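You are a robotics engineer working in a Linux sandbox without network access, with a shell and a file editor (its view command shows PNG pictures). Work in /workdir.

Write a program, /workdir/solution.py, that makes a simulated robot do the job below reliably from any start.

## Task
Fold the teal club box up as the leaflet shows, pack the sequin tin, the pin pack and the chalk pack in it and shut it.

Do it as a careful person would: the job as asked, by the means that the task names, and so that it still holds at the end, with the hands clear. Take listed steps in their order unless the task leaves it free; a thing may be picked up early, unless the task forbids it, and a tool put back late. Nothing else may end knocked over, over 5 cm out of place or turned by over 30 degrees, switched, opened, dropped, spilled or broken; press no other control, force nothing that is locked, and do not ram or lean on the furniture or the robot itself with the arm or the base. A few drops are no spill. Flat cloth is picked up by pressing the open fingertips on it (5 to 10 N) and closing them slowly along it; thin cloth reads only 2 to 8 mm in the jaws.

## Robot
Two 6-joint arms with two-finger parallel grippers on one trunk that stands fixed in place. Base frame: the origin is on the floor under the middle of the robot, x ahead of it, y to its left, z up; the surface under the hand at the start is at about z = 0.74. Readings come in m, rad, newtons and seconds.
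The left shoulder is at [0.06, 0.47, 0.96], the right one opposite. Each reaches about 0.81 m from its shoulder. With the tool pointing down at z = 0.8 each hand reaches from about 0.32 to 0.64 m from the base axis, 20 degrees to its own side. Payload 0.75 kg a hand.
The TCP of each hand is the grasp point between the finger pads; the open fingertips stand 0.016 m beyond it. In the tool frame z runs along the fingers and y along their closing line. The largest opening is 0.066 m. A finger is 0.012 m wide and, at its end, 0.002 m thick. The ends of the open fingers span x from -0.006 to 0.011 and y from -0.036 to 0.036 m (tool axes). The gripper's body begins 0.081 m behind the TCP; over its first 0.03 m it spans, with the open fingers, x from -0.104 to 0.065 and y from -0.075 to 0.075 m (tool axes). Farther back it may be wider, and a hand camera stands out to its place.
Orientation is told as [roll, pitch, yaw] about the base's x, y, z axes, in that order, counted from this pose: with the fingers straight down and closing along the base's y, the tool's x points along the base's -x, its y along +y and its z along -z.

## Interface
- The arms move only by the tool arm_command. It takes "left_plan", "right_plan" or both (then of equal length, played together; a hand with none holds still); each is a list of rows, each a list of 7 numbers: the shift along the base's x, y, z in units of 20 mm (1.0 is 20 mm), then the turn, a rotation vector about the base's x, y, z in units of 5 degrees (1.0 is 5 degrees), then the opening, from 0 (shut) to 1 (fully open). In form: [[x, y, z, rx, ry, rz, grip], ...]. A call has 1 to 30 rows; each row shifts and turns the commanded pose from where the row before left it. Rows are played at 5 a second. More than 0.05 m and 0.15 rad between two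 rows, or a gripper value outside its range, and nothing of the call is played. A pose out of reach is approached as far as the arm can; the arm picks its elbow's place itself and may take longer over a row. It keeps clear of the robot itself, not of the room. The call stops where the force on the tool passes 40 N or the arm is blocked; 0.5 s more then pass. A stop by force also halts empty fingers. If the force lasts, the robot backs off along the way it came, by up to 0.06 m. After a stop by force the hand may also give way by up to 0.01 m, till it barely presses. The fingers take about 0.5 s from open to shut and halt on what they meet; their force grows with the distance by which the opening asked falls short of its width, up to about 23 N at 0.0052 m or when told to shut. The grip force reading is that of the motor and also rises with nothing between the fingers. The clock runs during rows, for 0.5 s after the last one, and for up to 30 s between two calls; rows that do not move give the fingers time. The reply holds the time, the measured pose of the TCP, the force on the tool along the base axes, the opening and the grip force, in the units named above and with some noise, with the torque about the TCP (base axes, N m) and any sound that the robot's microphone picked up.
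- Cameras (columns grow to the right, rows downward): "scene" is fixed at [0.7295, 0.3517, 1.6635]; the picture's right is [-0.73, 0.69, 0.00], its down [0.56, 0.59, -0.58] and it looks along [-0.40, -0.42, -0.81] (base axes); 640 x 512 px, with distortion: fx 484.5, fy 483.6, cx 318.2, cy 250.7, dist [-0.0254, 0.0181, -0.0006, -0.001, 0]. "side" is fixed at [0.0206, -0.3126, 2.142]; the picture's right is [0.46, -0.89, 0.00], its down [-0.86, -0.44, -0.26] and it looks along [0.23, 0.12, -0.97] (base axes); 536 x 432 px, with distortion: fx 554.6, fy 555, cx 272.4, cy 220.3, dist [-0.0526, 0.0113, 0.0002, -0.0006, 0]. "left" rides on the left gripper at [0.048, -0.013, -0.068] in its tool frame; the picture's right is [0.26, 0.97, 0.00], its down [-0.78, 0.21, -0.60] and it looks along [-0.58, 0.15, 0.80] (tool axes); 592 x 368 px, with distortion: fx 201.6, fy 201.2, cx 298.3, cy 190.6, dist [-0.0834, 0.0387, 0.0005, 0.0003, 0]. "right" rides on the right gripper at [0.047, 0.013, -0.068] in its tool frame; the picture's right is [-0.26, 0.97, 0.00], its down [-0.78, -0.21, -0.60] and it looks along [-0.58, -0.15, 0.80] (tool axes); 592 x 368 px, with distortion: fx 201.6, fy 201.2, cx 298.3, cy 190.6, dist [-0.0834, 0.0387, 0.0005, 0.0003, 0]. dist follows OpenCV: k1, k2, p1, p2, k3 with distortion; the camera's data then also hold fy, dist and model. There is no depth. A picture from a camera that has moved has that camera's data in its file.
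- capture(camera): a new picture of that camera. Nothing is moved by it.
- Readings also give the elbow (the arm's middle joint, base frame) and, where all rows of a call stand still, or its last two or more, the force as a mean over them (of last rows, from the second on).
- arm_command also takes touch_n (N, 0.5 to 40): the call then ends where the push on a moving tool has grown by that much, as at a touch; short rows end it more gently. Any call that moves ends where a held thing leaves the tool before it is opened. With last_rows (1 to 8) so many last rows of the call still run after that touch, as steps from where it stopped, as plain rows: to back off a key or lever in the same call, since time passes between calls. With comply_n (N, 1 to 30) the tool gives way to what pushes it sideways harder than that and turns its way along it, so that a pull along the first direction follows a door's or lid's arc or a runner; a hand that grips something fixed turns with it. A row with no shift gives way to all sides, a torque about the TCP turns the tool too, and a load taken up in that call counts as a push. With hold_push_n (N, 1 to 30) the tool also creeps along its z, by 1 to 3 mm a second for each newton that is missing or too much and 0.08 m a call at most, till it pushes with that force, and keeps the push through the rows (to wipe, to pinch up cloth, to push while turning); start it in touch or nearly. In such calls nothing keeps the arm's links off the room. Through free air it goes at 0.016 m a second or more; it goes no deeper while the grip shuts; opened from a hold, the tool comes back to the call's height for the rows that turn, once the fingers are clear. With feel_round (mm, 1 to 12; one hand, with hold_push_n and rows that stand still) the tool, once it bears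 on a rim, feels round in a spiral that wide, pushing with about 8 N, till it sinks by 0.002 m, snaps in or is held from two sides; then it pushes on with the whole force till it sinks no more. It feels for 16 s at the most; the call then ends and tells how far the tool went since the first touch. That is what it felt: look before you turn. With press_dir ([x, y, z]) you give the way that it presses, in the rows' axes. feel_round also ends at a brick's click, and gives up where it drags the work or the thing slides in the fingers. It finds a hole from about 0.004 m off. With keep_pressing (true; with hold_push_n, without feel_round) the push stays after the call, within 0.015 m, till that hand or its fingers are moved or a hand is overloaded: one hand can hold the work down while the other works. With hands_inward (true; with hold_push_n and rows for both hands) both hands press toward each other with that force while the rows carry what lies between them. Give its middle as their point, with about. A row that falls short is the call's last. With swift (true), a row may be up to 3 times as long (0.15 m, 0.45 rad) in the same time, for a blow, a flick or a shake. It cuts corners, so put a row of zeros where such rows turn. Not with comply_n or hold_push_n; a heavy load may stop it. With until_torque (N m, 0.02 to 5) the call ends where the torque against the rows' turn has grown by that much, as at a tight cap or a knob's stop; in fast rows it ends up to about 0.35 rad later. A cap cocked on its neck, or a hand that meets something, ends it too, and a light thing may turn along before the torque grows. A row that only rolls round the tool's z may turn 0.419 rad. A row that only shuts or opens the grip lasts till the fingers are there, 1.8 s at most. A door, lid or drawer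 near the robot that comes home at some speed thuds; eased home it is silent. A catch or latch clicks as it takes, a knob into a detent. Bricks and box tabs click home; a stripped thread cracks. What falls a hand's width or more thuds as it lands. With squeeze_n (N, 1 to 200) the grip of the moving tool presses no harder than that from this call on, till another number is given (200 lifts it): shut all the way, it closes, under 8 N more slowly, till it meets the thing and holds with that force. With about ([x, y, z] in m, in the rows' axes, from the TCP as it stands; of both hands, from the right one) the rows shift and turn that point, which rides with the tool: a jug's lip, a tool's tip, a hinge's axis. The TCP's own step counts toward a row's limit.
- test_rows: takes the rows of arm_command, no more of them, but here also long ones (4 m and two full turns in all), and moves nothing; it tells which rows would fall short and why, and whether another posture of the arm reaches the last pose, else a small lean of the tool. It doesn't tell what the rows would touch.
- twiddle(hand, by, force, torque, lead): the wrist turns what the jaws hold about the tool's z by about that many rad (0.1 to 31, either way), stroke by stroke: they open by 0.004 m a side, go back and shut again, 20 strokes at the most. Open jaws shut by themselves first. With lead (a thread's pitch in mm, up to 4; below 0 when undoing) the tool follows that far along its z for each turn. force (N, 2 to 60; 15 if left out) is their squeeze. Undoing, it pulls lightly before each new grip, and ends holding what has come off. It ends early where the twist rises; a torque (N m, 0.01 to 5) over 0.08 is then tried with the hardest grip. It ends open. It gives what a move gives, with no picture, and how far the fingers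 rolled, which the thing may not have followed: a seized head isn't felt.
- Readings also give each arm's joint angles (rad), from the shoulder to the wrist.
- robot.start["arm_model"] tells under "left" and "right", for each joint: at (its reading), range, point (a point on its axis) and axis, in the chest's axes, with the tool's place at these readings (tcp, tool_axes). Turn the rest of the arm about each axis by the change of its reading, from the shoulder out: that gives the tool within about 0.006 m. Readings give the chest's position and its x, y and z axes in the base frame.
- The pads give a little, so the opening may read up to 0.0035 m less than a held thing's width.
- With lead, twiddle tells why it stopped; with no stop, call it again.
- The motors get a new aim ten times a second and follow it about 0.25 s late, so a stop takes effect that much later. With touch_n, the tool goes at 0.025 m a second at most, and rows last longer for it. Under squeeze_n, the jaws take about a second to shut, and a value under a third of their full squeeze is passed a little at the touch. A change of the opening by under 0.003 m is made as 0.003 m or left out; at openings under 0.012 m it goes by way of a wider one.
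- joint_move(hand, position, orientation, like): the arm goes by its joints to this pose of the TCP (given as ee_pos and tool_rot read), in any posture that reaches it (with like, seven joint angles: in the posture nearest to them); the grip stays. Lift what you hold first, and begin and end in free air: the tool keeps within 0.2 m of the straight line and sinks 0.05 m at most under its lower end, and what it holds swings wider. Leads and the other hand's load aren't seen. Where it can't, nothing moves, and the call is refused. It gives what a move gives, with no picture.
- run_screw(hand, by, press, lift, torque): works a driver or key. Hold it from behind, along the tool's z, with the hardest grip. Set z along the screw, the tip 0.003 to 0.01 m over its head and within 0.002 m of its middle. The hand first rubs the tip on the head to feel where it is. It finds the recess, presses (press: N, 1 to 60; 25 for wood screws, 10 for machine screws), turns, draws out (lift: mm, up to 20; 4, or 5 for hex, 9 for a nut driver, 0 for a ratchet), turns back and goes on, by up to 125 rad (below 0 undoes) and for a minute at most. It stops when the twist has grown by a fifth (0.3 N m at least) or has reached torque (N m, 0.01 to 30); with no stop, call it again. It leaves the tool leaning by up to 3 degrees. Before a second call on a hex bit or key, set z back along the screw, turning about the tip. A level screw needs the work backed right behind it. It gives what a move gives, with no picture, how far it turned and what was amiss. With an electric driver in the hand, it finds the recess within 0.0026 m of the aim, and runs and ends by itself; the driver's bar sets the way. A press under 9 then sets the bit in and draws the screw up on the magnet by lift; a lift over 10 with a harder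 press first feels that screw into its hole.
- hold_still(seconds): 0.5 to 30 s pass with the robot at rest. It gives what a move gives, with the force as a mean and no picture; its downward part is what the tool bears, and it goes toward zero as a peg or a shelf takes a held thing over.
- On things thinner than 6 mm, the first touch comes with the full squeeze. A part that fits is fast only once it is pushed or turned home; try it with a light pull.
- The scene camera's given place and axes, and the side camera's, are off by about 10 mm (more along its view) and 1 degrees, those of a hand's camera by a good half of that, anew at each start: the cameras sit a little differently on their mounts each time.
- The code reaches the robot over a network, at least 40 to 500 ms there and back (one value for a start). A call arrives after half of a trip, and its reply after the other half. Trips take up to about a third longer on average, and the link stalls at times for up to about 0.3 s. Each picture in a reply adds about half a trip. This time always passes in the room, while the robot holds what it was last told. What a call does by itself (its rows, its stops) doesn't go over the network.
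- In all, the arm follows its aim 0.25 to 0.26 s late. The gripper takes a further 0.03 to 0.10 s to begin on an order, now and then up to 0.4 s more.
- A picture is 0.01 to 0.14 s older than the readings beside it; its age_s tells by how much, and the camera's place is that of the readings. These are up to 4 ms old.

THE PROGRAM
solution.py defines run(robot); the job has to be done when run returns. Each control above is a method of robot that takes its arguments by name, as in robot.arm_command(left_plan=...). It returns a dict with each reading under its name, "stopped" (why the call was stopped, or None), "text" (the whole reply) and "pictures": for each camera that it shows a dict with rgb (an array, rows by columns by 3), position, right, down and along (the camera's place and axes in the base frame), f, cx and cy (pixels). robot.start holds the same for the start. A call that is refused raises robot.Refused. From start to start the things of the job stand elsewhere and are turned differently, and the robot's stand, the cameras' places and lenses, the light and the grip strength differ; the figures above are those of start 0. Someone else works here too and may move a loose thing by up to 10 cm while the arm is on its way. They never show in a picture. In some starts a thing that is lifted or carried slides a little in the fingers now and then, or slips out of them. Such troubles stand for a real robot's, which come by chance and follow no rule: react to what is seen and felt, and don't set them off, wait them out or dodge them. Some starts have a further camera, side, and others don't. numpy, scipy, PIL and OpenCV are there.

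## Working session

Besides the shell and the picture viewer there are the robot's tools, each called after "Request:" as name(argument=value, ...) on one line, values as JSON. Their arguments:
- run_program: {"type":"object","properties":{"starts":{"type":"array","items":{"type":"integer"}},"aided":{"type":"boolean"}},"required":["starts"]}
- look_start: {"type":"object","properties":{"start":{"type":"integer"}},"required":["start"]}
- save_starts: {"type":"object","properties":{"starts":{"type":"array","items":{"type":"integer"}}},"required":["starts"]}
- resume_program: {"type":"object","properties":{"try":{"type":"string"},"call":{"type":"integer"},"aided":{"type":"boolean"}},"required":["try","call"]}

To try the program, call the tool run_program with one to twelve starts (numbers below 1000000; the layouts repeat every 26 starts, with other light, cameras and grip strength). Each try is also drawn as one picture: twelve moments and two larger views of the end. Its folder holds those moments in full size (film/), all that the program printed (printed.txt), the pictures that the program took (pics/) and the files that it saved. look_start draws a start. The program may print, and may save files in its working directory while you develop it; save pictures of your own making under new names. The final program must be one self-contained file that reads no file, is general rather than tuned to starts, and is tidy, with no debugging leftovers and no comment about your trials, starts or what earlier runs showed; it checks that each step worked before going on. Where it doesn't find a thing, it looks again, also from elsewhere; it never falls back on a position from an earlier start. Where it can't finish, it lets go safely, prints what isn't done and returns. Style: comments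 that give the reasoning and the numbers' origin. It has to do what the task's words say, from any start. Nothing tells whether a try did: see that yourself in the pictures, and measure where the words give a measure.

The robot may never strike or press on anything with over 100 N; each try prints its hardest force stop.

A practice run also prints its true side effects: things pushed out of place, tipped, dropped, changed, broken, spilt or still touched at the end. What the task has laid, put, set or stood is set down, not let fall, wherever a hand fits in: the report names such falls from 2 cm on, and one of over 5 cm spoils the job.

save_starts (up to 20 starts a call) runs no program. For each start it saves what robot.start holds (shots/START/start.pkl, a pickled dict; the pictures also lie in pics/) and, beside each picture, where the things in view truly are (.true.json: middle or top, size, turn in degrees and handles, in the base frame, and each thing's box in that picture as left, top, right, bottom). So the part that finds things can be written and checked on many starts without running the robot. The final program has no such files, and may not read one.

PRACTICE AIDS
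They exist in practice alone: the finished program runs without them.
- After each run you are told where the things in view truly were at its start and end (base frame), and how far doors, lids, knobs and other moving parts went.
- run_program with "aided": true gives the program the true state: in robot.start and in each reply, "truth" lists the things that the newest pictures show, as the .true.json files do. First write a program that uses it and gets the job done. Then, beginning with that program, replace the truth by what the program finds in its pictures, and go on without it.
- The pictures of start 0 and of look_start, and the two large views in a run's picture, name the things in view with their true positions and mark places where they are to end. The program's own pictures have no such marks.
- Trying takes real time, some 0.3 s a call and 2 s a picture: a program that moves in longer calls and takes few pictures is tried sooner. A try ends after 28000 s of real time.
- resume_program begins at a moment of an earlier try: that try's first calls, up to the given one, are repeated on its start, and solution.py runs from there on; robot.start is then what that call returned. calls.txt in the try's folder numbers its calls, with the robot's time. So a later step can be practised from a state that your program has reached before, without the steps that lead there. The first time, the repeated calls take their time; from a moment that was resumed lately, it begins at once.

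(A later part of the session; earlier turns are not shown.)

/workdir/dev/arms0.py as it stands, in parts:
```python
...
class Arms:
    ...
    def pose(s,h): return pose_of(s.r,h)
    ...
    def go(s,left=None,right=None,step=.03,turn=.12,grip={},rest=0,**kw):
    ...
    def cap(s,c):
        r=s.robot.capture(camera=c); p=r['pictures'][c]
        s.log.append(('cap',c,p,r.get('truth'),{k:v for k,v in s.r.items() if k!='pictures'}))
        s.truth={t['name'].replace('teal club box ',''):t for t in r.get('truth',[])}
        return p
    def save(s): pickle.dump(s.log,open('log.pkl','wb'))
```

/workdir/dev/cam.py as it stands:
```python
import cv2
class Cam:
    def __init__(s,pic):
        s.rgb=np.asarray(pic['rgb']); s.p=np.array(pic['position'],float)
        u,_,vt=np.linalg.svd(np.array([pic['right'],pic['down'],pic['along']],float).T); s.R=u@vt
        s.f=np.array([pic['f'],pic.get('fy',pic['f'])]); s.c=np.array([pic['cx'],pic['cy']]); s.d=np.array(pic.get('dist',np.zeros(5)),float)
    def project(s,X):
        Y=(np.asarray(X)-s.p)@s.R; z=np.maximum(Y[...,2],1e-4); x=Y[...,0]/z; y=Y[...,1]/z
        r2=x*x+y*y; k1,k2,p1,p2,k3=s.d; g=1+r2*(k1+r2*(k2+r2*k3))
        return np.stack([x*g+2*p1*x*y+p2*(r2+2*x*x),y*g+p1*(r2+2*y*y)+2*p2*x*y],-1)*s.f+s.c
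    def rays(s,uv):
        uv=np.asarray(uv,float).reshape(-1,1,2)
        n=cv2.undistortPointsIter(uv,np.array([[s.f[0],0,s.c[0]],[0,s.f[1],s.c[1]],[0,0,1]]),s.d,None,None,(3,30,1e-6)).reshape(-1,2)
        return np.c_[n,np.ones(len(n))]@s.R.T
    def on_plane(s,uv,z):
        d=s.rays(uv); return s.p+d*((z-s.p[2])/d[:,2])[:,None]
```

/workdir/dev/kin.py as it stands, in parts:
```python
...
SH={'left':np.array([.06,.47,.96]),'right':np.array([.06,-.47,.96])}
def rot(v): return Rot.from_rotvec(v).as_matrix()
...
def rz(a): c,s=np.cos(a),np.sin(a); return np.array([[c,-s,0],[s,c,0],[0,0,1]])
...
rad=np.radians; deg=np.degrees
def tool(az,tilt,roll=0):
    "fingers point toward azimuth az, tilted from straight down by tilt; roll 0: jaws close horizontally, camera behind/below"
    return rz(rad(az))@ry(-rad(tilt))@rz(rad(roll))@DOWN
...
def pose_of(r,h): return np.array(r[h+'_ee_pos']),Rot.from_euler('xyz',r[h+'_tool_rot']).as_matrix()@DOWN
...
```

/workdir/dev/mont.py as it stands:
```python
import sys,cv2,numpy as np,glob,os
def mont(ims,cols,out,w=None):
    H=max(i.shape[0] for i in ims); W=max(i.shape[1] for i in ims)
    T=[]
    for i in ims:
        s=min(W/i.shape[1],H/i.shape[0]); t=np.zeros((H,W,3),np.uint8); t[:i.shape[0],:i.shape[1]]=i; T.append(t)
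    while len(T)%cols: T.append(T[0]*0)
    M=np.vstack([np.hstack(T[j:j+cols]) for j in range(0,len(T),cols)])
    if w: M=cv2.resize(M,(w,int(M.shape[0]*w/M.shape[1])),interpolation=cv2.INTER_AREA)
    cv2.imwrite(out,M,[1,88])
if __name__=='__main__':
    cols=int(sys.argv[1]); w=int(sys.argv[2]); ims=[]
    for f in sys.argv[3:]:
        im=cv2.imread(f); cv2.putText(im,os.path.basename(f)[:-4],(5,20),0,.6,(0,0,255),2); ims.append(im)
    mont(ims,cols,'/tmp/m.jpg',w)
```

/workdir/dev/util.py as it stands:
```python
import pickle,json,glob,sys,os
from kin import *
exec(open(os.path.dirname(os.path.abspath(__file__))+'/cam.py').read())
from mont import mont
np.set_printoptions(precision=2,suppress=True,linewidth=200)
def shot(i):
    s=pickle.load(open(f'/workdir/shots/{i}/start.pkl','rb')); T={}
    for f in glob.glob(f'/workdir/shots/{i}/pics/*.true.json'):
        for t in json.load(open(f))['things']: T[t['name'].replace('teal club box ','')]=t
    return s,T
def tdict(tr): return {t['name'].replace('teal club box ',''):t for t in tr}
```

View /tmp/m.jpg

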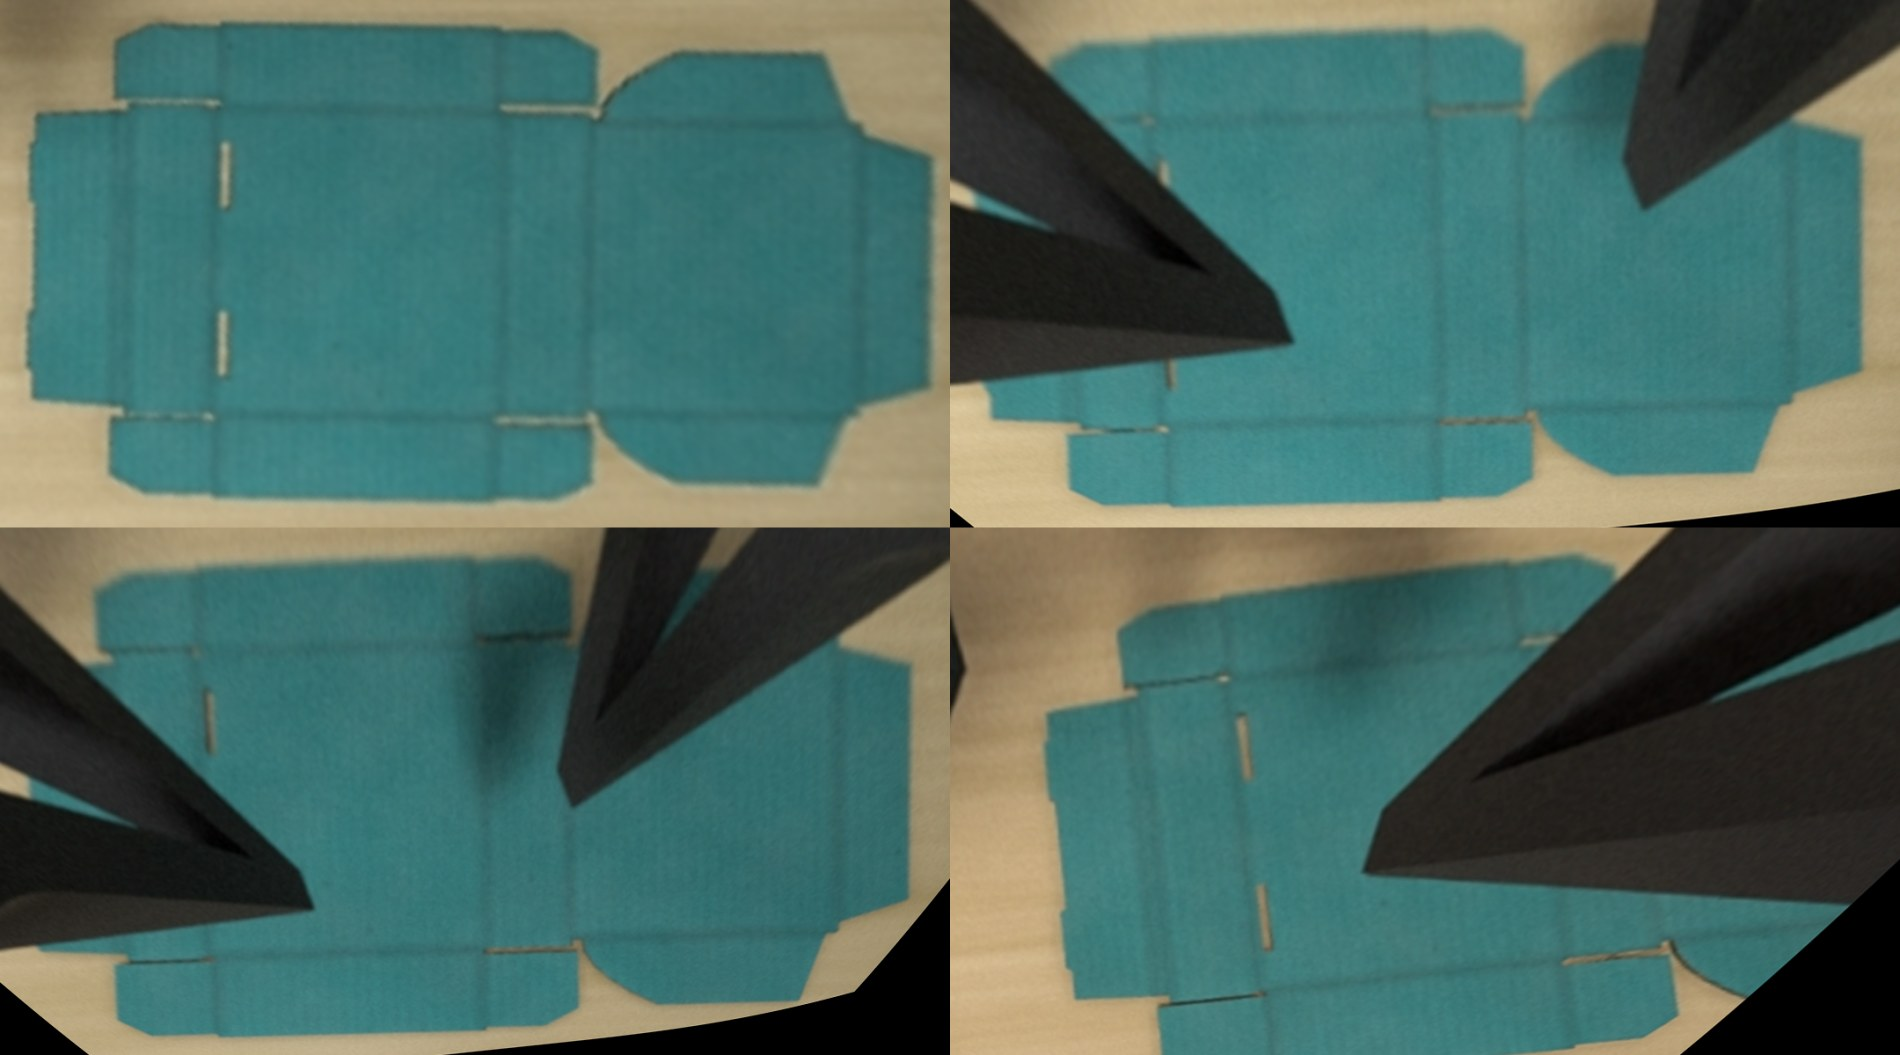

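```bash
cd /workdir/dev; cat > box0.py <<'E'
TH=.003
def _mirror(poly): return [(-x,y) for x,y in poly[::-1]]
def _sym(half): return half+_mirror(half)
_side=[(86.5,-78.3),(134.5,-78.3),(134.5,78.3),(86.5,78.3)]
_fear=[(89,-78.3),(89,-137),(123,-137),(133,-118),(133,-78.3)]
_bear=[(89,78.3),(133,78.3),(133,114),(123,132.3),(89,132.3)]
_wing=[(82,133),(88,143),(96,154),(107,166),(119,177),(119,262),(82,277)]
PANELS={'base':(None,None,None,_sym([(86.5,-81.6),(86.5,81.6)])),
 'sideR':('base',(86.5,0),(0,-1),_side),'sideL':('base',(-86.5,0),(0,1),_mirror(_side)),
 'fearR':('sideR',(0,-78.3),(-1,0),_fear),'fearL':('sideL',(0,-78.3),(-1,0),_mirror(_fear)),
 'bearR':('sideR',(0,78.3),(1,0),_bear),'bearL':('sideL',(0,78.3),(1,0),_mirror(_bear)),
 'front':('base',(0,-81.6),(-1,0),_sym([(85,-129.6),(85,-81.6)])),
 'top':('front',(0,-129.6),(-1,0),_sym([(83,-136.4),(83,-129.6)])),
 'inner':('top',(0,-136.4),(-1,0),_sym([(30,-182.5),(32,-185),(63,-185),(65,-182.5),(81.5,-182.5),(81.5,-136.4)])),
 'back':('base',(0,81.6),(1,0),_sym([(85,81.6),(85,129.6)])),
 'lid':('back',(0,129.6),(1,0),_sym([(82,129.6),(82,282.5)])),
 'wingR':('lid',(82,0),(0,-1),_wing),'wingL':('lid',(-82,0),(0,1),_mirror(_wing)),
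 'flap':('lid',(0,282.5),(1,0),_sym([(77,282.5),(65,322)]))}
TRUE={'sideR':'right side','sideL':'left side','fearR':'right front ear','fearL':'left front ear','bearR':'right back ear','bearL':'left back ear','front':'front wall','top':'wall top','inner':'inner wall','back':'back wall','lid':'lid','wingR':'right lid wing','wingL':'left lid wing','flap':'lid flap'}
E
cat > outl.py <<'E'
from util import *
exec(open('box0.py').read())
from scipy.ndimage import map_coordinates
from scipy.optimize import least_squares
polys={n:np.array(v[3],float)/1000 for n,v in PANELS.items()}
def inside(P,poly): return np.array([cv2.pointPolygonTest(np.float32(poly*1000),(float(p[0]*1000),float(p[1]*1000)),True) for p in P])
S=[];N=[];ID=[]
for n,poly in polys.items():
    for k in range(len(poly)):
        a,b=poly[k],poly[(k+1)%len(poly)]; L=np.linalg.norm(b-a); m=int(L/.004)
        if m<1: continue
        t=(np.arange(m)+.5)/m; P=a+t[:,None]*(b-a); nn=np.array([b[1]-a[1],a[0]-b[0]])/L
        ok=np.ones(m,bool)
        for q in polys.values():
            for dd in(.002,.007): ok&=inside(P+nn*dd,q)<0
        S+=list(P[ok]); N+=[nn]*ok.sum(); ID+=[(n,k)]*ok.sum()
S=np.array(S);N=np.array(N)
def teal(rgb):
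    f=cv2.GaussianBlur(rgb.astype(np.float32),(0,0),.6); return f
def fit(c,b,iters=(30,20,10,6,4,3,3)):
    f=teal(c.rgb); r,g,bl=f[...,0],f[...,1],f[...,2]
    T=(g-r)/(g+r+20); V=g-r
    Rb=rz(rad(b['yaw'])); o=np.array([*b['centre'][:2],.7415])
    X=np.c_[S,0*S[:,0]]@Rb.T+o; Nw=np.c_[N,0*S[:,0]]@Rb.T
    p0,R0=c.p.copy(),c.R.copy(); x=np.zeros(6)
    def setc(x): c.p=p0+x[:3]; c.R=rot(x[3:])@R0
    for rng in iters:
        setc(x); face=np.sum((c.p-X)*Nw,1)>0; Xs=X+np.c_[0*S,np.where(face,-.0015,.0015)]
        uv=c.project(Xs); t=c.project(Xs+np.cross([0,0,1],Nw)*.001)-uv; n=np.c_[t[:,1],-t[:,0]]; n/=np.linalg.norm(n,axis=1)[:,None]+1e-9
        sc=np.sum(n*(c.project(Xs+Nw*.001)-uv),1); n*=np.sign(sc)[:,None]
        d=np.arange(-rng-2,rng+2.01,.5); Q=uv[:,None]+n[:,None]*d[None,:,None]
        sm=lambda I: map_coordinates(I,[Q[...,1],Q[...,0]],order=1,cval=np.nan)
        t_=sm(T); r_=sm(r)
        sco=np.where((t_[:,:-8]>.15)&(t_[:,8:]<-.01)&(r_[:,8:]>50),t_[:,2:-6]-t_[:,6:-2],0); sco=np.nan_to_num(sco)*np.exp(-.5*(d[4:-4]/rng)**2)
        k=sco.argmax(1); ok=(sco.max(1)>.05)&((Xs-c.p)@c.R[:,2]>.02)
        idx=k[:,None]+np.arange(9); rr=np.take_along_axis(r_,idx,1); gr=np.maximum(np.diff(rr,axis=1),0)**2
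        off=d[k]+np.sum(gr*(np.arange(8)*.5+.25),1)/(gr.sum(1)+1e-9); ok&=np.isfinite(off)
        tgt=uv+n*off[:,None]
        def res(x): setc(x); return np.r_[np.sum((c.project(Xs[ok])-tgt[ok])*n[ok],1),x[:3]/.03,x[3:]/.1]
        so=least_squares(res,x,loss='cauchy',f_scale=max(.7,rng/5),x_scale=[.01]*3+[.03]*3); x=so.x
    e=res(x)[:-6]; return x,ok,-e/np.abs(sc[ok]),np.abs(sc[ok]),e
if __name__=='__main__':
    from collections import defaultdict
    E=defaultdict(list)
    for i in range(26):
        s,T=shot(i); out=[]
        for cn in('scene','side','left','right'):
            c=Cam(s['pictures'][cn]); p0=c.p.copy(); x,ok,mm,sc,e=fit(c,T['teal club box'])
            if cn in SH:
                tcp=np.array(s[cn+'_ee_pos']); out.append(f"{cn} {ok.sum()} {np.median(abs(e)):.2f} tcp {(p0+x[:3]+rot(x[3:])@(tcp-p0)-tcp)*1000} {deg(x[3:])}")
            if np.median(abs(e))<.6 and ok.sum()>80:
                for j,m,w in zip(np.where(ok)[0],mm,sc):
                    if w>.4: E[ID[j]].append(m)
        print(i,*out)
    for k,v in E.items(): print(k,len(v),round(np.median(v),1),end='; ')
E
python3 outl.py
```

```text
0 left 229 0.15 tcp [ 2.92 13.61 -1.83] [0.79 3.79 2.33] right 211 0.29 tcp [ 14.87  -4.87 -10.22] [ 1.04 -2.14  3.47]
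1 left 191 0.34 tcp [ 7.59  5.06 -8.11] [ 0.86  0.79 -1.97] right 226 0.15 tcp [-5.81  0.73  9.32] [-1.56  0.16  1.21]
2 left 285 0.30 tcp [-11.65  14.84   9.88] [ 0.11  3.03 -2.01] right 184 0.14 tcp [ 3.13  0.12 -7.04] [-2.21 -3.08  0.95]
3 left 224 0.38 tcp [13.77 16.68 -8.35] [ 1.91 -0.61 -1.95] right 115 0.16 tcp [ 12.62 -12.93  -5.95] [1.09 1.5  0.45]
4 left 157 0.17 tcp [-0.82  2.09  6.66] [ 0.09 -0.15  0.53] right 150 0.27 tcp [ 1.11 -4.34 -3.35] [-2.14 -2.38  0.01]
5 left 289 0.33 tcp [-14.86  -1.82   5.87] [ 0.61 -2.86 -0.77] right 192 0.20 tcp [-15.56   4.41   9.09] [ 0.44 -4.21 -0.52]
6 left 151 0.30 tcp [-12.74  10.49  -3.66] [ 0.79 -4.98 -4.71] right 195 0.34 tcp [-7.46  8.91 10.  ] [ 0.75  0.84 -5.26]
7 left 262 0.28 tcp [-3.11  1.99 -2.7 ] [-2.54  3.07  1.63] right 89 0.12 tcp [-2.04 -0.45  4.2 ] [ 0.09 -0.78  0.16]
8 left 279 0.30 tcp [ 0.7   7.62 -2.27] [-0.45  2.77 -2.82] right 117 0.46 tcp [-115.49  134.41   43.94] [-30.92 -24.06  -0.12]
9 left 123 0.32 tcp [ -5.13   8.9  -14.42] [ 0.06 -3.24 -0.44] right 138 0.13 tcp [-9.81  5.12  3.32] [ 3.97  1.1  -0.54]
10 left 273 0.20 tcp [-4.74 -2.01 -4.31] [-2.45  1.03 -0.29] right 119 0.11 tcp [ 1.94 -4.54  0.27] [-3.68  0.07 -2.74]
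11 left 257 0.40 tcp [-1.04 -3.97  0.19] [-1.76 -1.67 -3.85] right 88 0.14 tcp [ 2.08 11.57 14.41] [ 1.46 -1.91 -4.88]
12 left 141 0.27 tcp [-1.02 19.08 -9.87] [ 1.77 -0.92 -2.32] right 115 0.11 tcp [-1.99  2.    1.1 ] [ 2.21  0.31 -1.69]
13 left 239 0.34 tcp [ 4.26 18.    3.42] [ 2.13  0.24 -0.68] right 98 0.21 tcp [  5.81 -11.35  -1.77] [-1.51 -1.22  0.05]
14 left 217 0.15 tcp [ -7.69 -10.04   4.01] [-3.87  0.79  0.19] right 73 1.02 tcp [-101.88   73.15 -158.52] [-15.35 -40.96 -16.38]
15 left 158 0.34 tcp [-9.55 -3.99  2.31] [-0.29 -2.3  -2.07] right 149 0.09 tcp [-2.44 -5.34 -9.  ] [-0.35 -0.55 -1.28]
16 left 264 0.28 tcp [-3.93 -1.02  2.34] [ 0.06 -1.87 -1.27] right 105 0.16 tcp [-11.39   3.2   -7.92] [-4.76 -2.76  5.4 ]
17 left 241 0.48 tcp [-9.18  3.12 -2.85] [-2.77 -1.83  1.45] right 151 0.18 tcp [ 1.03 -1.37 -7.26] [ 0.15  0.37 -0.45]
18 left 250 0.37 tcp [ 7.1   7.9  -0.14] [ 0.79 -1.03  4.28] right 93 0.45 tcp [-10.26  14.4   -1.07] [ 1.48 -2.26 -5.33]
19 left 228 0.18 tcp [7.42 9.14 7.87] [ 5.39 -0.08  0.42] right 211 0.32 tcp [ -1.12 -10.88  -2.08] [ 1.73 -0.63  5.17]
20 left 298 0.33 tcp [  4.76  10.39 -11.67] [-0.95 -2.07  2.01] right 211 0.16 tcp [-4.75  0.85  1.34] [-3.35 -1.82  0.58]
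21 left 273 0.30 tcp [ 8.3   2.75 -9.4 ] [ 1.21 -3.66 -0.82] right 213 0.19 tcp [-11.16   1.33  12.28] [ 2.48  0.12 -0.92]
22 left 265 0.34 tcp [-5.32 -1.06 12.11] [-1.44  1.51 -2.68] right 54 0.27 tcp [ -62.65   54.95 -133.78] [-11.2  -26.88  -2.2 ]
23 left 250 0.38 tcp [11.2  16.74 -1.36] [1.47 0.25 3.49] right 152 0.19 tcp [-11.85  13.4   22.21] [ 1.51 -0.48 -0.79]
24 left 148 0.11 tcp [14.17  4.19 -7.49] [ 2.37 -1.62 -3.08] right 148 0.31 tcp [-16.84 -20.57 -16.98] [ 4.35 -4.64 -0.27]
25 left 269 0.47 tcp [-0.34  6.83  2.39] [ 0.08  0.95 -0.45] right 174 0.22 tcp [-5.01  4.65  9.16] [ 1.8  1.5 -0.7]
('sideL', 1) 2130 -0.1; ('fearR', 1) 254 0.5; ('fearL', 0) 496 -0.3; ('fearL', 1) 238 -0.2; ('fearL', 2) 358 0.3; ('bearR', 3) 340 1.2; ('bearL', 0) 341 1.8; ('bearL', 1) 249 -0.2; ('bearL', 2) 412 -0.7; ('inner', 1) 290 0.2; ('inner', 3) 151 -0.2; ('inner', 6) 564 0.8; ('inner', 7) 142 -0.3; ('inner', 9) 296 0.1; ('inner', 11) 647 -0.3; ('lid', 1) 67 0.6; ('lid', 2) 71 0.4; ('wingR', 1) 112 6.6; ('wingR', 2) 162 6.6; ('wingR', 3) 196 2.9; ('wingL', 0) 352 -0.1; ('wingL', 1) 869 2.1; ('wingL', 2) 186 2.9; ('wingL', 3) 144 6.1; ('flap', 1) 1301 0.1; ('flap', 2) 338 -0.1; ('sideR', 1) 985 -0.1; ('fearR', 2) 109 -0.2; ('fearR', 3) 218 -0.4; ('bearR', 1) 237 -0.7; ('bearR', 2) 184 -0.4; ('inner', 4) 363 0.6; ('lid', 0) 71 0.2; ('wingR', 0) 28 2.9; ('wingR', 4) 649 2.0; ('wingR', 5) 345 -0.5; ('flap', 0) 299 -0.0; ('wingL', 4) 107 5.8; ('wingL', 5) 24 2.0; ('sideR', 2) 1 1.8; ('sideL', 2) 2 -2.4; 
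```

```bash
cd /workdir/dev; sed -i 's/^_wing=.*/_wing=[(82,132.5),(91,140),(101,150),(112,162),(121,177),(121,261),(82,276.5)]/; s/^_bear=.*/_bear=[(88.5,78.3),(133,78.3),(133,113),(122.5,132),(88.5,132)]/' box0.py; sed -i 's/^_fear=.*/_fear=[(88.5,-78.3),(88.5,-137),(122.5,-137),(133,-118),(133,-78.3)]/' box0.py; python3 - <<'E'
from util import *
ims=[]
def draw(p,r,h,op):
    c=Cam(p); P,R=pose_of(r,h); im=cv2.resize(c.rgb[100:240,200:420,::-1],None,fx=4,fy=4,interpolation=cv2.INTER_CUBIC)
    im=(255*(im/255.)**.6).astype(np.uint8)
    for sy in(-1,1):
        for x in(-.006,0,.006):
            for z in(0,.016):
                u=(c.project(P+R@[x,sy*op/2,z])-[200,100]+.5)*4-.5; cv2.circle(im,tuple(np.int32(u)),2,(0,0,255) if z else (0,255,255),-1)
    ims.append(im)
for i in(1,4):
    s,T=shot(i)
    for h in SH: draw(s['pictures'][h],s,h,.066)
L=pickle.load(open('../runs/004_start24/log.pkl','rb'))
for e in [e for e in L if e[0]=='cap'][-2:]: draw(e[2],e[4],e[1],0)
mont(ims,2,'/tmp/m.jpg',1500)
E
```

```text
(no output)
```

View /tmp/m.jpg

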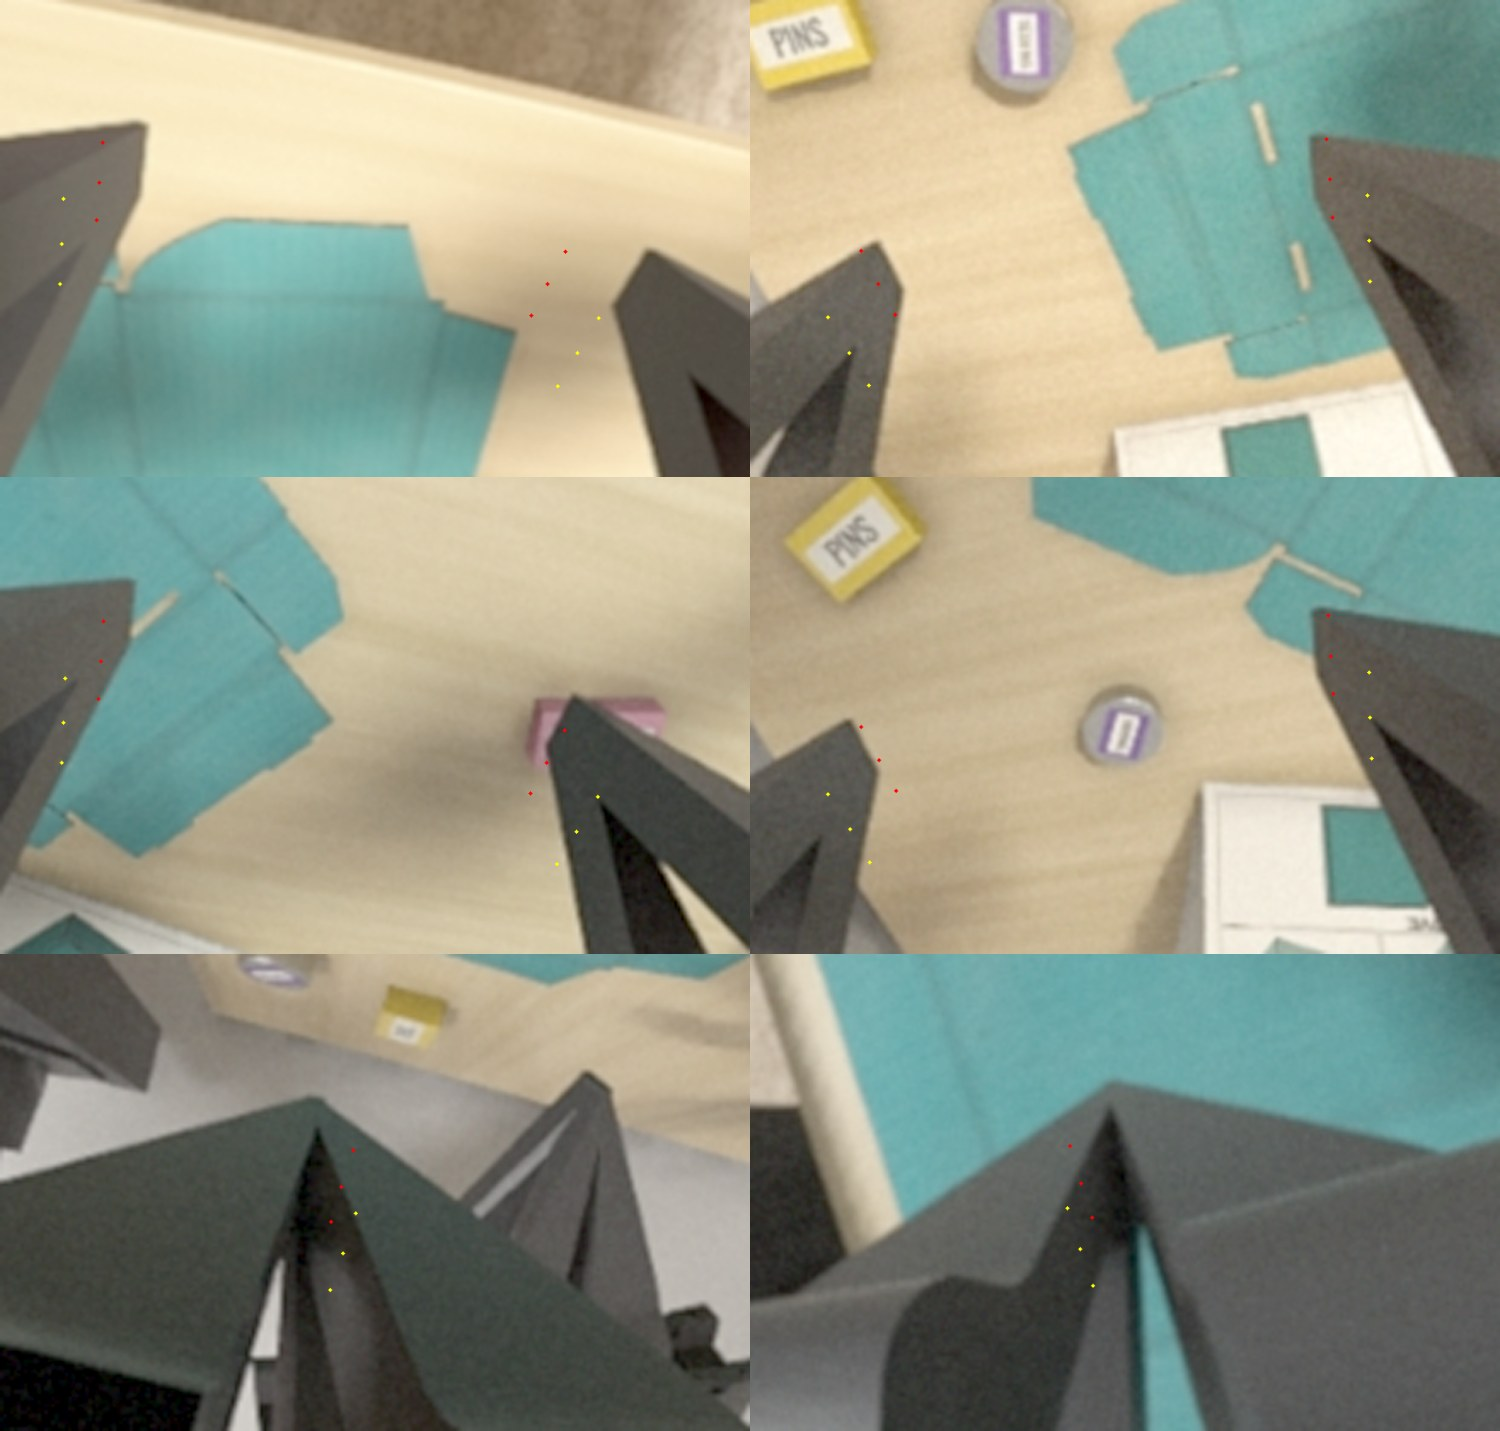

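```bash
cd /workdir/dev; python3 - <<'E'
from util import *
xs=np.arange(.95,0,-.003); ys=np.arange(.7,-.75,-.003); G=np.stack(np.meshgrid(xs,ys,indexing='ij'),-1)
ims=[]
for i in list(range(0,26,2))+[15,19]+[-2]:
    s,T=shot(abs(i)); c=Cam(s['pictures']['side']); z=.74 if i>=0 else .833
    uv=c.project(np.dstack([G,np.full(G.shape[:2],z)])).astype(np.float32); im=cv2.remap(c.rgb,uv[...,0],uv[...,1],1)[...,::-1].copy()
    for x in(.2,.3,.4,.5,.6,.7): r=int((.95-x)/.003); im[r,::4]=(0,0,255); cv2.putText(im,str(x),(0,r),0,.4,(0,0,255))
    for y in(-.4,-.2,0,.2,.4): im[::4,int((.7-y)/.003)]=(0,0,255)
    cv2.putText(im,str(i),(40,20),0,.6,(0,0,255),2); ims.append(im)
mont(ims,4,'/tmp/m.jpg')
E
```

```text
(no output)
```

View /tmp/m.jpg

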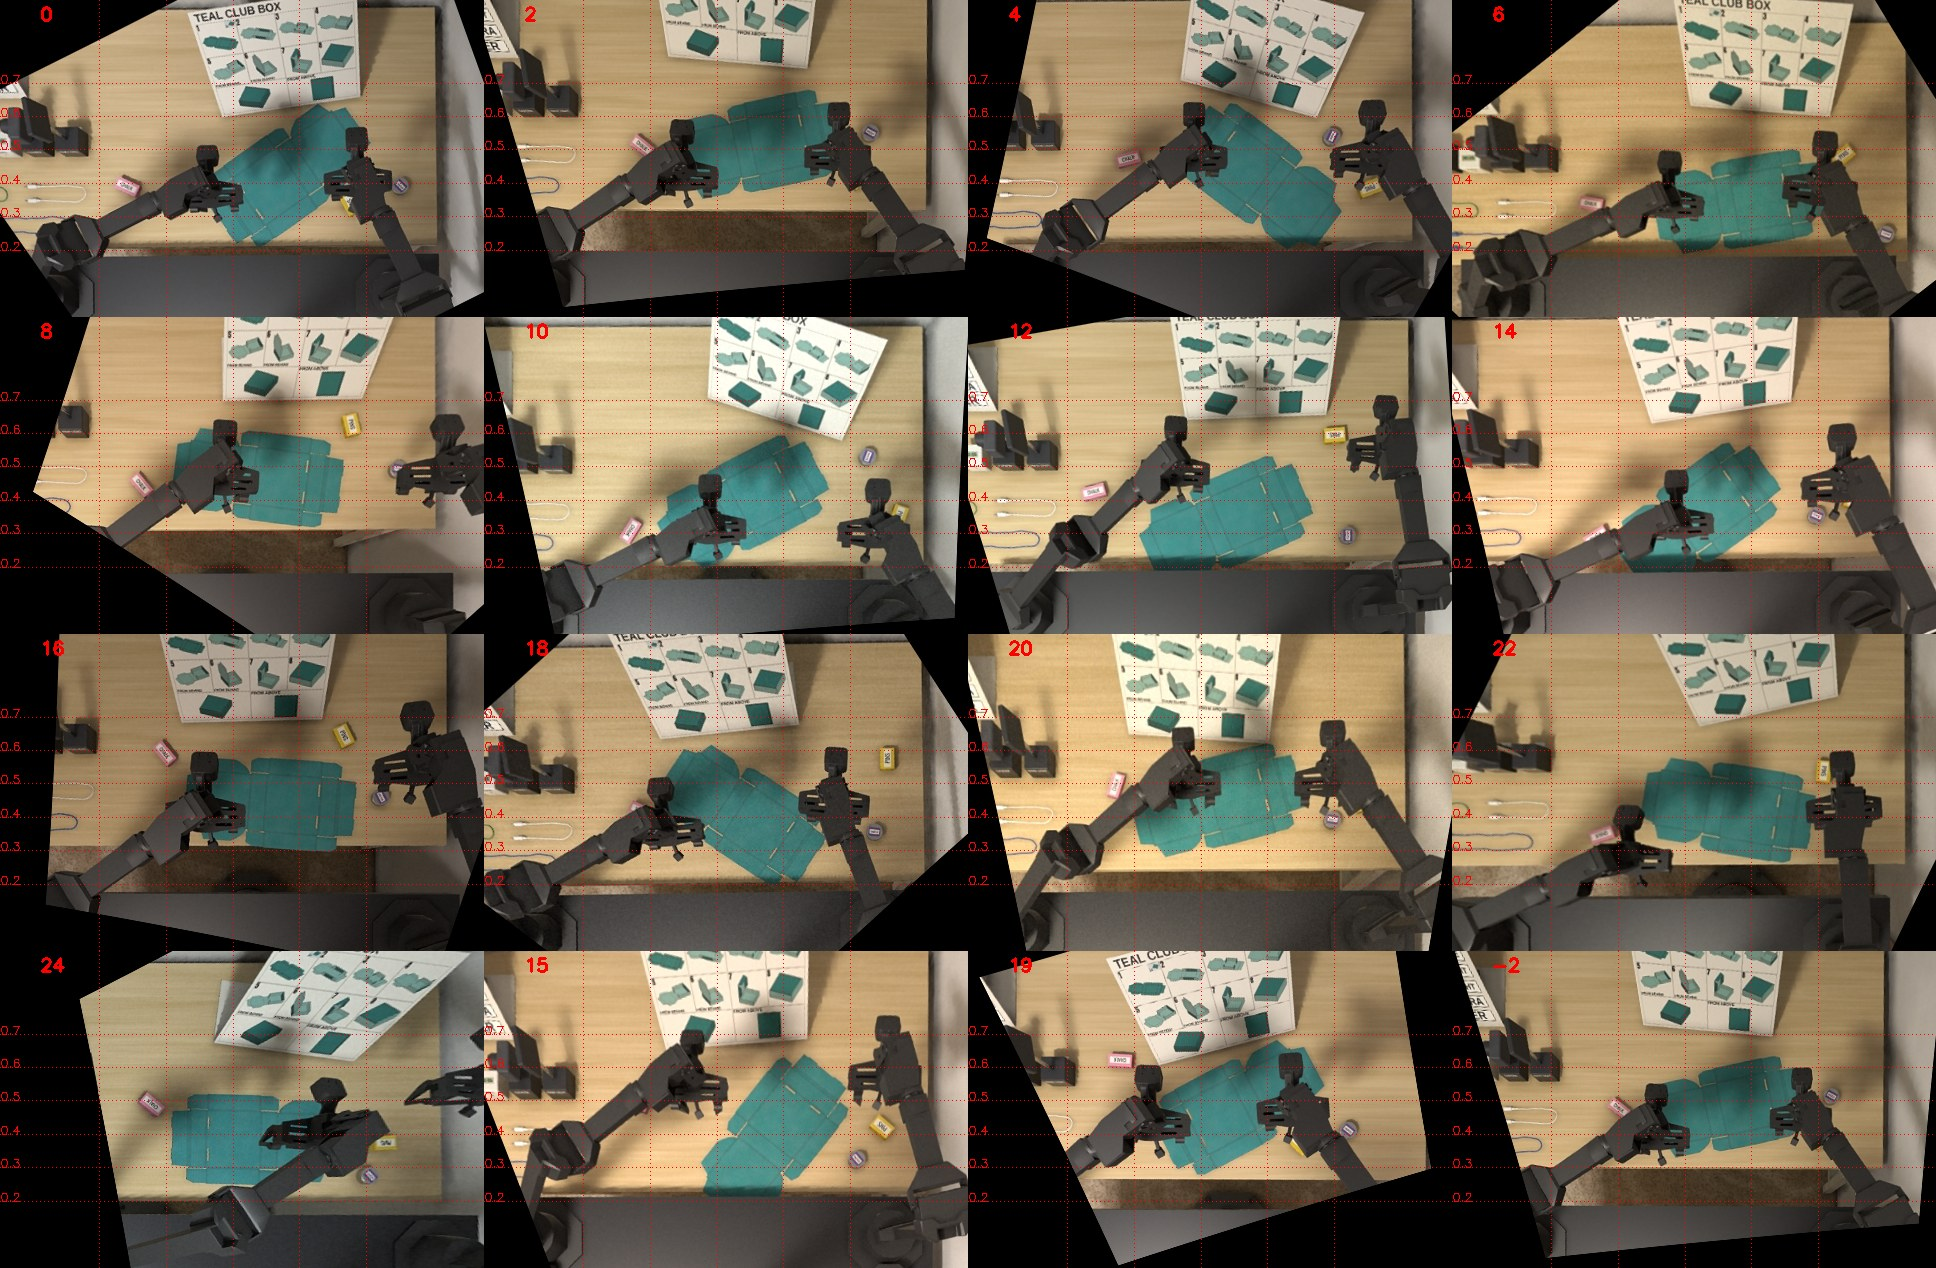

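```bash
cd /workdir/dev; sed -n '3,/^if __name__/p' outl.py | head -n -1 > outl_lib.py
cat > exp0.py <<'E'
V=np.array
np.set_printoptions(precision=1,suppress=True,linewidth=200)
def td(r): return {t['name'].replace('teal club box ',''):t for t in r.get('truth',[])}
class X(Arms):
    def __init__(s,robot):
        super().__init__(robot); s.corr={h:(np.zeros(3),np.eye(3)) for h in SH}; s.T={}
    def upd(s):
        s.T.update(td(s.r)); return s.T
    def calib(s,h):
        c=Cam(s.cap(h)); s.T.update(s.truth); p0=c.p.copy(); x,ok,mm,sc,e=fit(c,s.T['teal club box'])
        Rc=rot(x[3:]); s.corr[h]=(p0+x[:3]-Rc@p0,Rc); p=s.pose(h)[0]
        print('calib',h,ok.sum(),round(np.median(abs(e)),2),(s.corr[h][0]+Rc@p-p)*1000,deg(x[3:]))
    def W(s,h,P,R,tip=(0,0,.016)):
        t,Rc=s.corr[h]; return Rc.T@(V(P)-R@V(tip)-t),Rc.T@R
    def tip(s,h,tip=(0,0,.016)):
        t,Rc=s.corr[h]; p,R=s.pose(h); return t+Rc@(p+R@V(tip))
    def by(s,h,d,**kw): return s.go(**{h:(s.cmd[h][0]+V(d),s.cmd[h][1])},**kw)
    def say(s,tag,h,names=(),tip=(0,0,.016)):
        T=td(s.r); s.T.update(T); b=s.T['teal club box']
        print(tag,s.r['time_s'],'tip',s.tip(h,tip)*1000,'lag',(s.pose(h)[0]-s.cmd[h][0])*1000,'F',s.r[h+'_force'],{n:T[TRUE[n]]['now'] for n in names if TRUE[n] in T},b['centre'],b['yaw'],b['tilt'],[l[:120] for l in s.r['text'].split('\n') if not l.startswith(('left_','right_','chest','time','left joints','right joints'))] or '')
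E
cat > e2.py <<'E'
def run(robot):
    A=X(robot); names=('front','top','inner')
    A.go(left=(V([.36,.16,.90]),tool(-60,10)),right=(V([.36,-.14,.90]),tool(40,15)),rest=1); A.cap('scene'); A.cap('side')
    A.calib('right'); A.calib('left')
    A.go(right=A.W('right',[.39,-.03,.77],tool(50,20)),grip={'right':0},rest=1); A.say('hold0','right')
    for k in range(8): A.by('right',[0,0,-.006]); A.say('hold','right')
    R=tool(-90,15)
    A.go(left=A.W('left',[.40,.205,.77],R),grip={'left':0},rest=1); A.say('p0','left',names)
    A.by('left',[0,0,-.05],touch_n=3,step=.004); A.say('touch','left',names)
    A.by('left',[0,0,-.002]); A.say('down','left',names)
    for k in range(8): A.by('left',[0,-.005,0]); A.say('in','left',names)
    A.cap('scene'); A.cap('side')
    for k in range(10): A.by('left',[0,-.002,.005]); A.say('up','left',names)
    A.cap('scene'); A.cap('side')
    A.save()
E
cat kin.py cam.py box0.py outl_lib.py arms0.py exp0.py e2.py > ../solution.py
```

```text
(no output)
```

Request:
run_program(starts=[24], aided=true)

```text
start 24: the program ran to its end; ended at 38 s after 39 calls; force stops 0; side effects: club box is still touched; picture: runs/005_start24/film.png
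truly, at the start (base frame, m): teal club box middle [0.4, 0.003, 0.741], turned 179.0 degrees; sequin tin middle [0.29, -0.387, 0.75], turned 41.0 degrees; teal club box inside top [0.4, 0.001, 0.743], turned 179.0 degrees; pin pack middle [0.387, -0.433, 0.75], turned 92.0 degrees; chalk pack middle [0.501, 0.252, 0.749], turned 50.0 degrees; teal club box front wall middle [0.403, 0.109, 0.741], turned to -0.0 degrees (shut 90.0, open 0.0); teal club box right side middle [0.289, 0.005, 0.741], turned to 0.0 degrees (shut 90.0, open 0.0); teal club box right front ear middle [0.292, 0.113, 0.741], turned to -0.0 degrees (shut 90.0, open 0.0); teal club box lid flap middle [0.393, -0.299, 0.741], turned to 0.0 degrees (shut 90.0, open 0.0); teal club box wall top middle [0.403, 0.136, 0.741], turned to -0.0 degrees (shut 90.0, open 0.0); teal club box left lid wing middle [0.495, -0.209, 0.741], turned to 0.0 degrees (shut 90.0, open 0.0); teal club box inner wall middle [0.404, 0.163, 0.741], turned to 0.0 degrees (shut 90.0, open 0.0); teal club box lid middle [0.395, -0.203, 0.741], turned to 0.0 degrees (shut 90.0, open 0.0); teal club box back wall middle [0.398, -0.103, 0.741], turned to -0.0 degrees (shut 90.0, open 0.0); teal club box right back ear middle [0.287, -0.1, 0.741], turned to 0.0 degrees (shut 90.0, open 0.0); teal club box left side middle [0.511, 0.0, 0.741], turned to 0.0 degrees (shut 90.0, open 0.0)
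truly, at the end (base frame, m): teal club box middle [0.411, -0.011, 0.742], turned 179.0 degrees; sequin tin middle [0.29, -0.387, 0.75], turned 41.0 degrees; teal club box inside top [0.411, -0.013, 0.743], turned 179.0 degrees; pin pack middle [0.387, -0.433, 0.75], turned 92.0 degrees; chalk pack middle [0.501, 0.252, 0.749], turned 50.0 degrees; teal club box inner wall middle [0.414, 0.149, 0.742], turned to -0.0 degrees (shut 90.0, open 0.0); teal club box wall top middle [0.414, 0.122, 0.742], turned to -0.0 degrees (shut 90.0, open 0.0); teal club box front wall middle [0.413, 0.095, 0.742], turned to 0.0 degrees (shut 90.0, open 0.0); teal club box right side middle [0.3, -0.009, 0.742], turned to 0.0 degrees (shut 90.0, open 0.0); teal club box back wall middle [0.408, -0.117, 0.741], turned to -0.0 degrees (shut 90.0, open 0.0); teal club box right front ear middle [0.303, 0.099, 0.742], turned to 0.0 degrees (shut 90.0, open 0.0); teal club box right back ear middle [0.298, -0.114, 0.742], turned to 0.0 degrees (shut 90.0, open 0.0); teal club box left side middle [0.521, -0.013, 0.742], turned to 0.0 degrees (shut 90.0, open 0.0); teal club box left back ear middle [0.519, -0.119, 0.742], turned to 0.0 degrees (shut 90.0, open 0.0); teal club box left front ear middle [0.524, 0.094, 0.742], turned to 0.0 degrees (shut 90.0, open 0.0); teal club box lid middle [0.406, -0.217, 0.741], turned to 0.0 degrees (shut 90.0, open 0.0)
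truly, parts that move: teal club box front wall turns from 90 (shut) to 0 (open) degrees: -0 at the start, -0 to 0.1 on the way, 0 at the end; teal club box right side turns from 90 (shut) to 0 (open) degrees: 0 at the start, 0 to 0 on the way, 0 at the end; teal club box right front ear turns from 90 (shut) to 0 (open) degrees: -0 at the start, -0 to -0 on the way, 0 at the end; teal club box lid flap turns from 90 (shut) to 0 (open) degrees: 0 at the start, 0 to 0 on the way, 0 at the end; teal club box wall top turns from 90 (shut) to 0 (open) degrees: -0 at the start, -0 to -0 on the way, -0 at the end; teal club box left lid wing turns from 90 (shut) to 0 (open) degrees: 0 at the start, 0 to 0 on the way, 0 at the end; teal club box inner wall turns from 90 (shut) to 0 (open) degrees: 0 at the start, 0 to 0 on the way, -0 at the end; teal club box lid turns from 90 (shut) to 0 (open) degrees: 0 at the start, -0.1 to 0 on the way, 0 at the end
 0 
in 21.8 tip [399.8 203.7 737.8] lag [0.9 8.2 1.9] F [-4.0, 6.0, 7.1] {'front': 0.1, 'top': -0.0, 'inner': -0.0} [0.409, 0.015, 0.741] 178.0 0 
in 22.7 tip [401.4 200.1 737.8] lag [2.8 9.8 2. ] F [-2.9, 6.3, 5.9] {'front': 0.0, 'top': -0.0, 'inner': -0.0} [0.409, 0.014, 0.741] 178.0 0 
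in 23.6 tip [402.1 192.4 738.4] lag [4.  7.2 2.8] F [-1.8, 4.6, 4.6] {'front': 0.0, 'top': -0.0, 'inner': -0.0} [0.41, 0.009, 0.741] 178.0 0 
in 24.5 tip [401.3 185.6 738.3] lag [3.8 5.4 2.9] F [-1.5, 3.6, 5.0] {'front': 0.0, 'top': 0.0, 'inner': -0.0} [0.41, 0.003, 0.742] 178.0 0 
in 25.4 tip [400.3 180.3 738.3] lag [3.2 5.1 3.1] F [-2.1, 3.7, 5.4] {'front': 0.0, 'top': 0.0, 'inner': -0.0} [0.41, -0.002, 0.742] 178.0 0 
in 26.4 tip [400.3 176.  738.1] lag [3.6 5.8 3.1] F [-2.8, 2.1, 4.4] {'front': 0.0, 'top': 0.0, 'inner': -0.0} [0.411, -0.006, 0.742] 178.0 0 
in 27.3 tip [400.  171.3 738.3] lag [3.6 6.1 3.4] F [-1.2, 3.6, 5.6] {'front': 0.0, 'top': 0.0, 'inner': -0.0} [0.411, -0.01, 0.742] 179.0 0 
up 28.9 tip [397.1 168.3 738.6] lag [ 1.1  4.8 -1.1] F [-0.9, 1.9, 0.5] {'front': 0.0, 'top': -0.0, 'inner': -0.0} [0.411, -0.011, 0.741] 179.0 0 
up 29.8 tip [394.7 166.2 739.5] lag [-1.   4.5 -5. ] F [-0.7, 1.5, -0.1] {'front': 0.0, 'top': -0.0, 'inner': -0.0} [0.411, -0.011, 0.742] 179.0 0 
up 30.7 tip [392.6 165.3 740.3] lag [-2.8  5.3 -9.1] F [-0.8, 0.2, -1.5] {'front': 0.0, 'top': -0.0, 'inner': -0.0} [0.411, -0.011, 0.742] 179.0 0 
up 31.6 tip [392.4 163.2 743.8] lag [ -2.8   5.3 -10.6] F [0.9, -0.1, -1.2] {'front': 0.0, 'top': -0.0, 'inner': -0.0} [0.411, -0.011, 0.742] 179.0 0 
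up 32.5 tip [392.1 160.9 749.1] lag [ -2.8   5.2 -10.2] F [-0.5, 0.9, -0.7] {'front': 0.0, 'top': -0.0, 'inner': -0.0} [0.411, -0.011, 0.742] 179.0 0 
up 33.5 tip [392.2 158.9 753.5] lag [ -2.5   5.3 -10.7] F [-1.0, -0.6, -1.0] {'front': 0.0, 'top': -0.0, 'inner': -0.0} [0.411, -0.011, 0.742] 179.0 0 
up 34.4 tip [392.  157.5 758.5] lag [ -2.5   6.1 -10.7] F [-0.6, 0.6, -1.1] {'front': 0.0, 'top': -0.0, 'inner': -0.0} [0.411, -0.011, 0.742] 179.0 0 
up 35.3 tip [391.6 154.8 763.8] lag [ -2.5   5.6 -10.3] F [0.9, -0.3, -1.0] {'front': 0.0, 'top': -0.0, 'inner': -0.0} [0.411, -0.011, 0.742] 179.0 0 
up 36.2 tip [391.3 152.9 768.3] lag [ -2.6   5.8 -10.7] F [-0.1, 1.0, -1.3] {'front': 0.0, 'top': -0.0, 'inner': -0.0} [0.411, -0.011, 0.742] 179.0 0 
up 37.1 tip [391.9 150.2 772.9] lag [ -1.7   5.3 -11. ] F [0.9, 0.9, -1.8] {'front': 0.0, 'top': -0.0, 'inner': -0.0} [0.411, -0.011, 0.742] 179.0 0
```

```bash
cd /workdir; head -18 runs/005_start24/printed.txt | sed "s/{'front.*}//"; python3 dev/mont.py 2 1200 $(ls runs/005_start24/pics/*.png | tail -4 | head -2)
```

```text
calib right 194 0.16 [ 7.7 -6.7  3.6] [ 1.4  1.3 -1.6]
calib left 256 0.14 [11.7 -5.  -8.8] [ 2.  -1.1 -4.7]
hold0 6.2 tip [387.4 -37.9 768.7] lag [-2.2 -8.  -1.1] F [-1.2, -1.7, 1.6] {} [0.4, 0.003, 0.741] 179.0 0 
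hold 7.1 tip [387.7 -36.8 764. ] lag [-1.8 -7.   0.2] F [-0.9, -1.6, 1.3] {} [0.4, 0.003, 0.741] 179.0 0 
hold 8.0 tip [387.7 -36.8 757.8] lag [-1.7 -7.2 -0. ] F [-1.9, -2.4, 1.6] {} [0.4, 0.003, 0.741] 179.0 0 
hold 8.9 tip [387.2 -36.3 751.7] lag [-2.  -6.8 -0.1] F [-0.2, -1.3, 1.0] {} [0.4, 0.003, 0.741] 179.0 0 
hold 9.9 tip [388.3 -35.2 750.9] lag [-1.  -5.8  5.1] F [-4.2, -4.0, 7.0] {} [0.401, 0.004, 0.741] 179.0 0 
hold 10.8 tip [390.4 -32.3 750.5] lag [ 0.9 -3.  10.6] F [-3.4, -5.8, 13.5] {} [0.403, 0.006, 0.741] 179.0 0 
hold 11.7 tip [392.3 -29.8 750.7] lag [ 2.6 -0.6 16.7] F [-5.8, -7.8, 19.6] {} [0.405, 0.009, 0.741] 179.0 0 
hold 12.6 tip [394.2 -27.1 750.8] lag [ 4.4  2.  22.7] F [-6.8, -9.1, 23.5] {} [0.407, 0.012, 0.741] 179.0 0 
hold 13.6 tip [396.1 -24.9 750.8] lag [ 6.1  4.1 28.6] F [-7.7, -10.2, 26.7] {} [0.408, 0.014, 0.741] 178.0 0 
p0 15.5 tip [399.1 203.9 778.8] lag [-0.3 -0.7  8.8] F [1.1, 0.2, 0.7]  [0.409, 0.014, 0.741] 178.0 0 
STOP stopped in row 13 (left hand): the force on the tool changed by as much as was asked; the commanded pose now lies on the row's line, as far along as the tool got
touch 18.9 tip [399.  205.5 738. ] lag [0. 0. 0.] F [-0.8, 0.0, 2.6]  [0.409, 0.015, 0.741] 178.0 0 ['stopped in row 13 (left hand): the force on the tool changed by as much as was asked; the commanded pose now lies on the']
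down 19.9 tip [398.9 205.5 738. ] lag [-0.1  0.   2. ] F [-3.0, 1.7, 3.4]  [0.409, 0.015, 0.741] 178.0 0 
in 20.9 tip [398.9 205.3 738. ] lag [-0.1  4.8  2. ] F [-4.9, 4.1, 4.9]  [0.409, 0.015, 0.741] 178.0 0 
in 21.8 tip [399.8 203.7 737.8] lag [0.9 8.2 1.9] F [-4.0, 6.0, 7.1]  [0.409, 0.015, 0.741] 178.0 0 
in 22.7 tip [401.4 200.1 737.8] lag [2.8 9.8 2. ] F [-2.9, 6.3, 5.9]  [0.409, 0.014, 0.741] 178.0 0 
```

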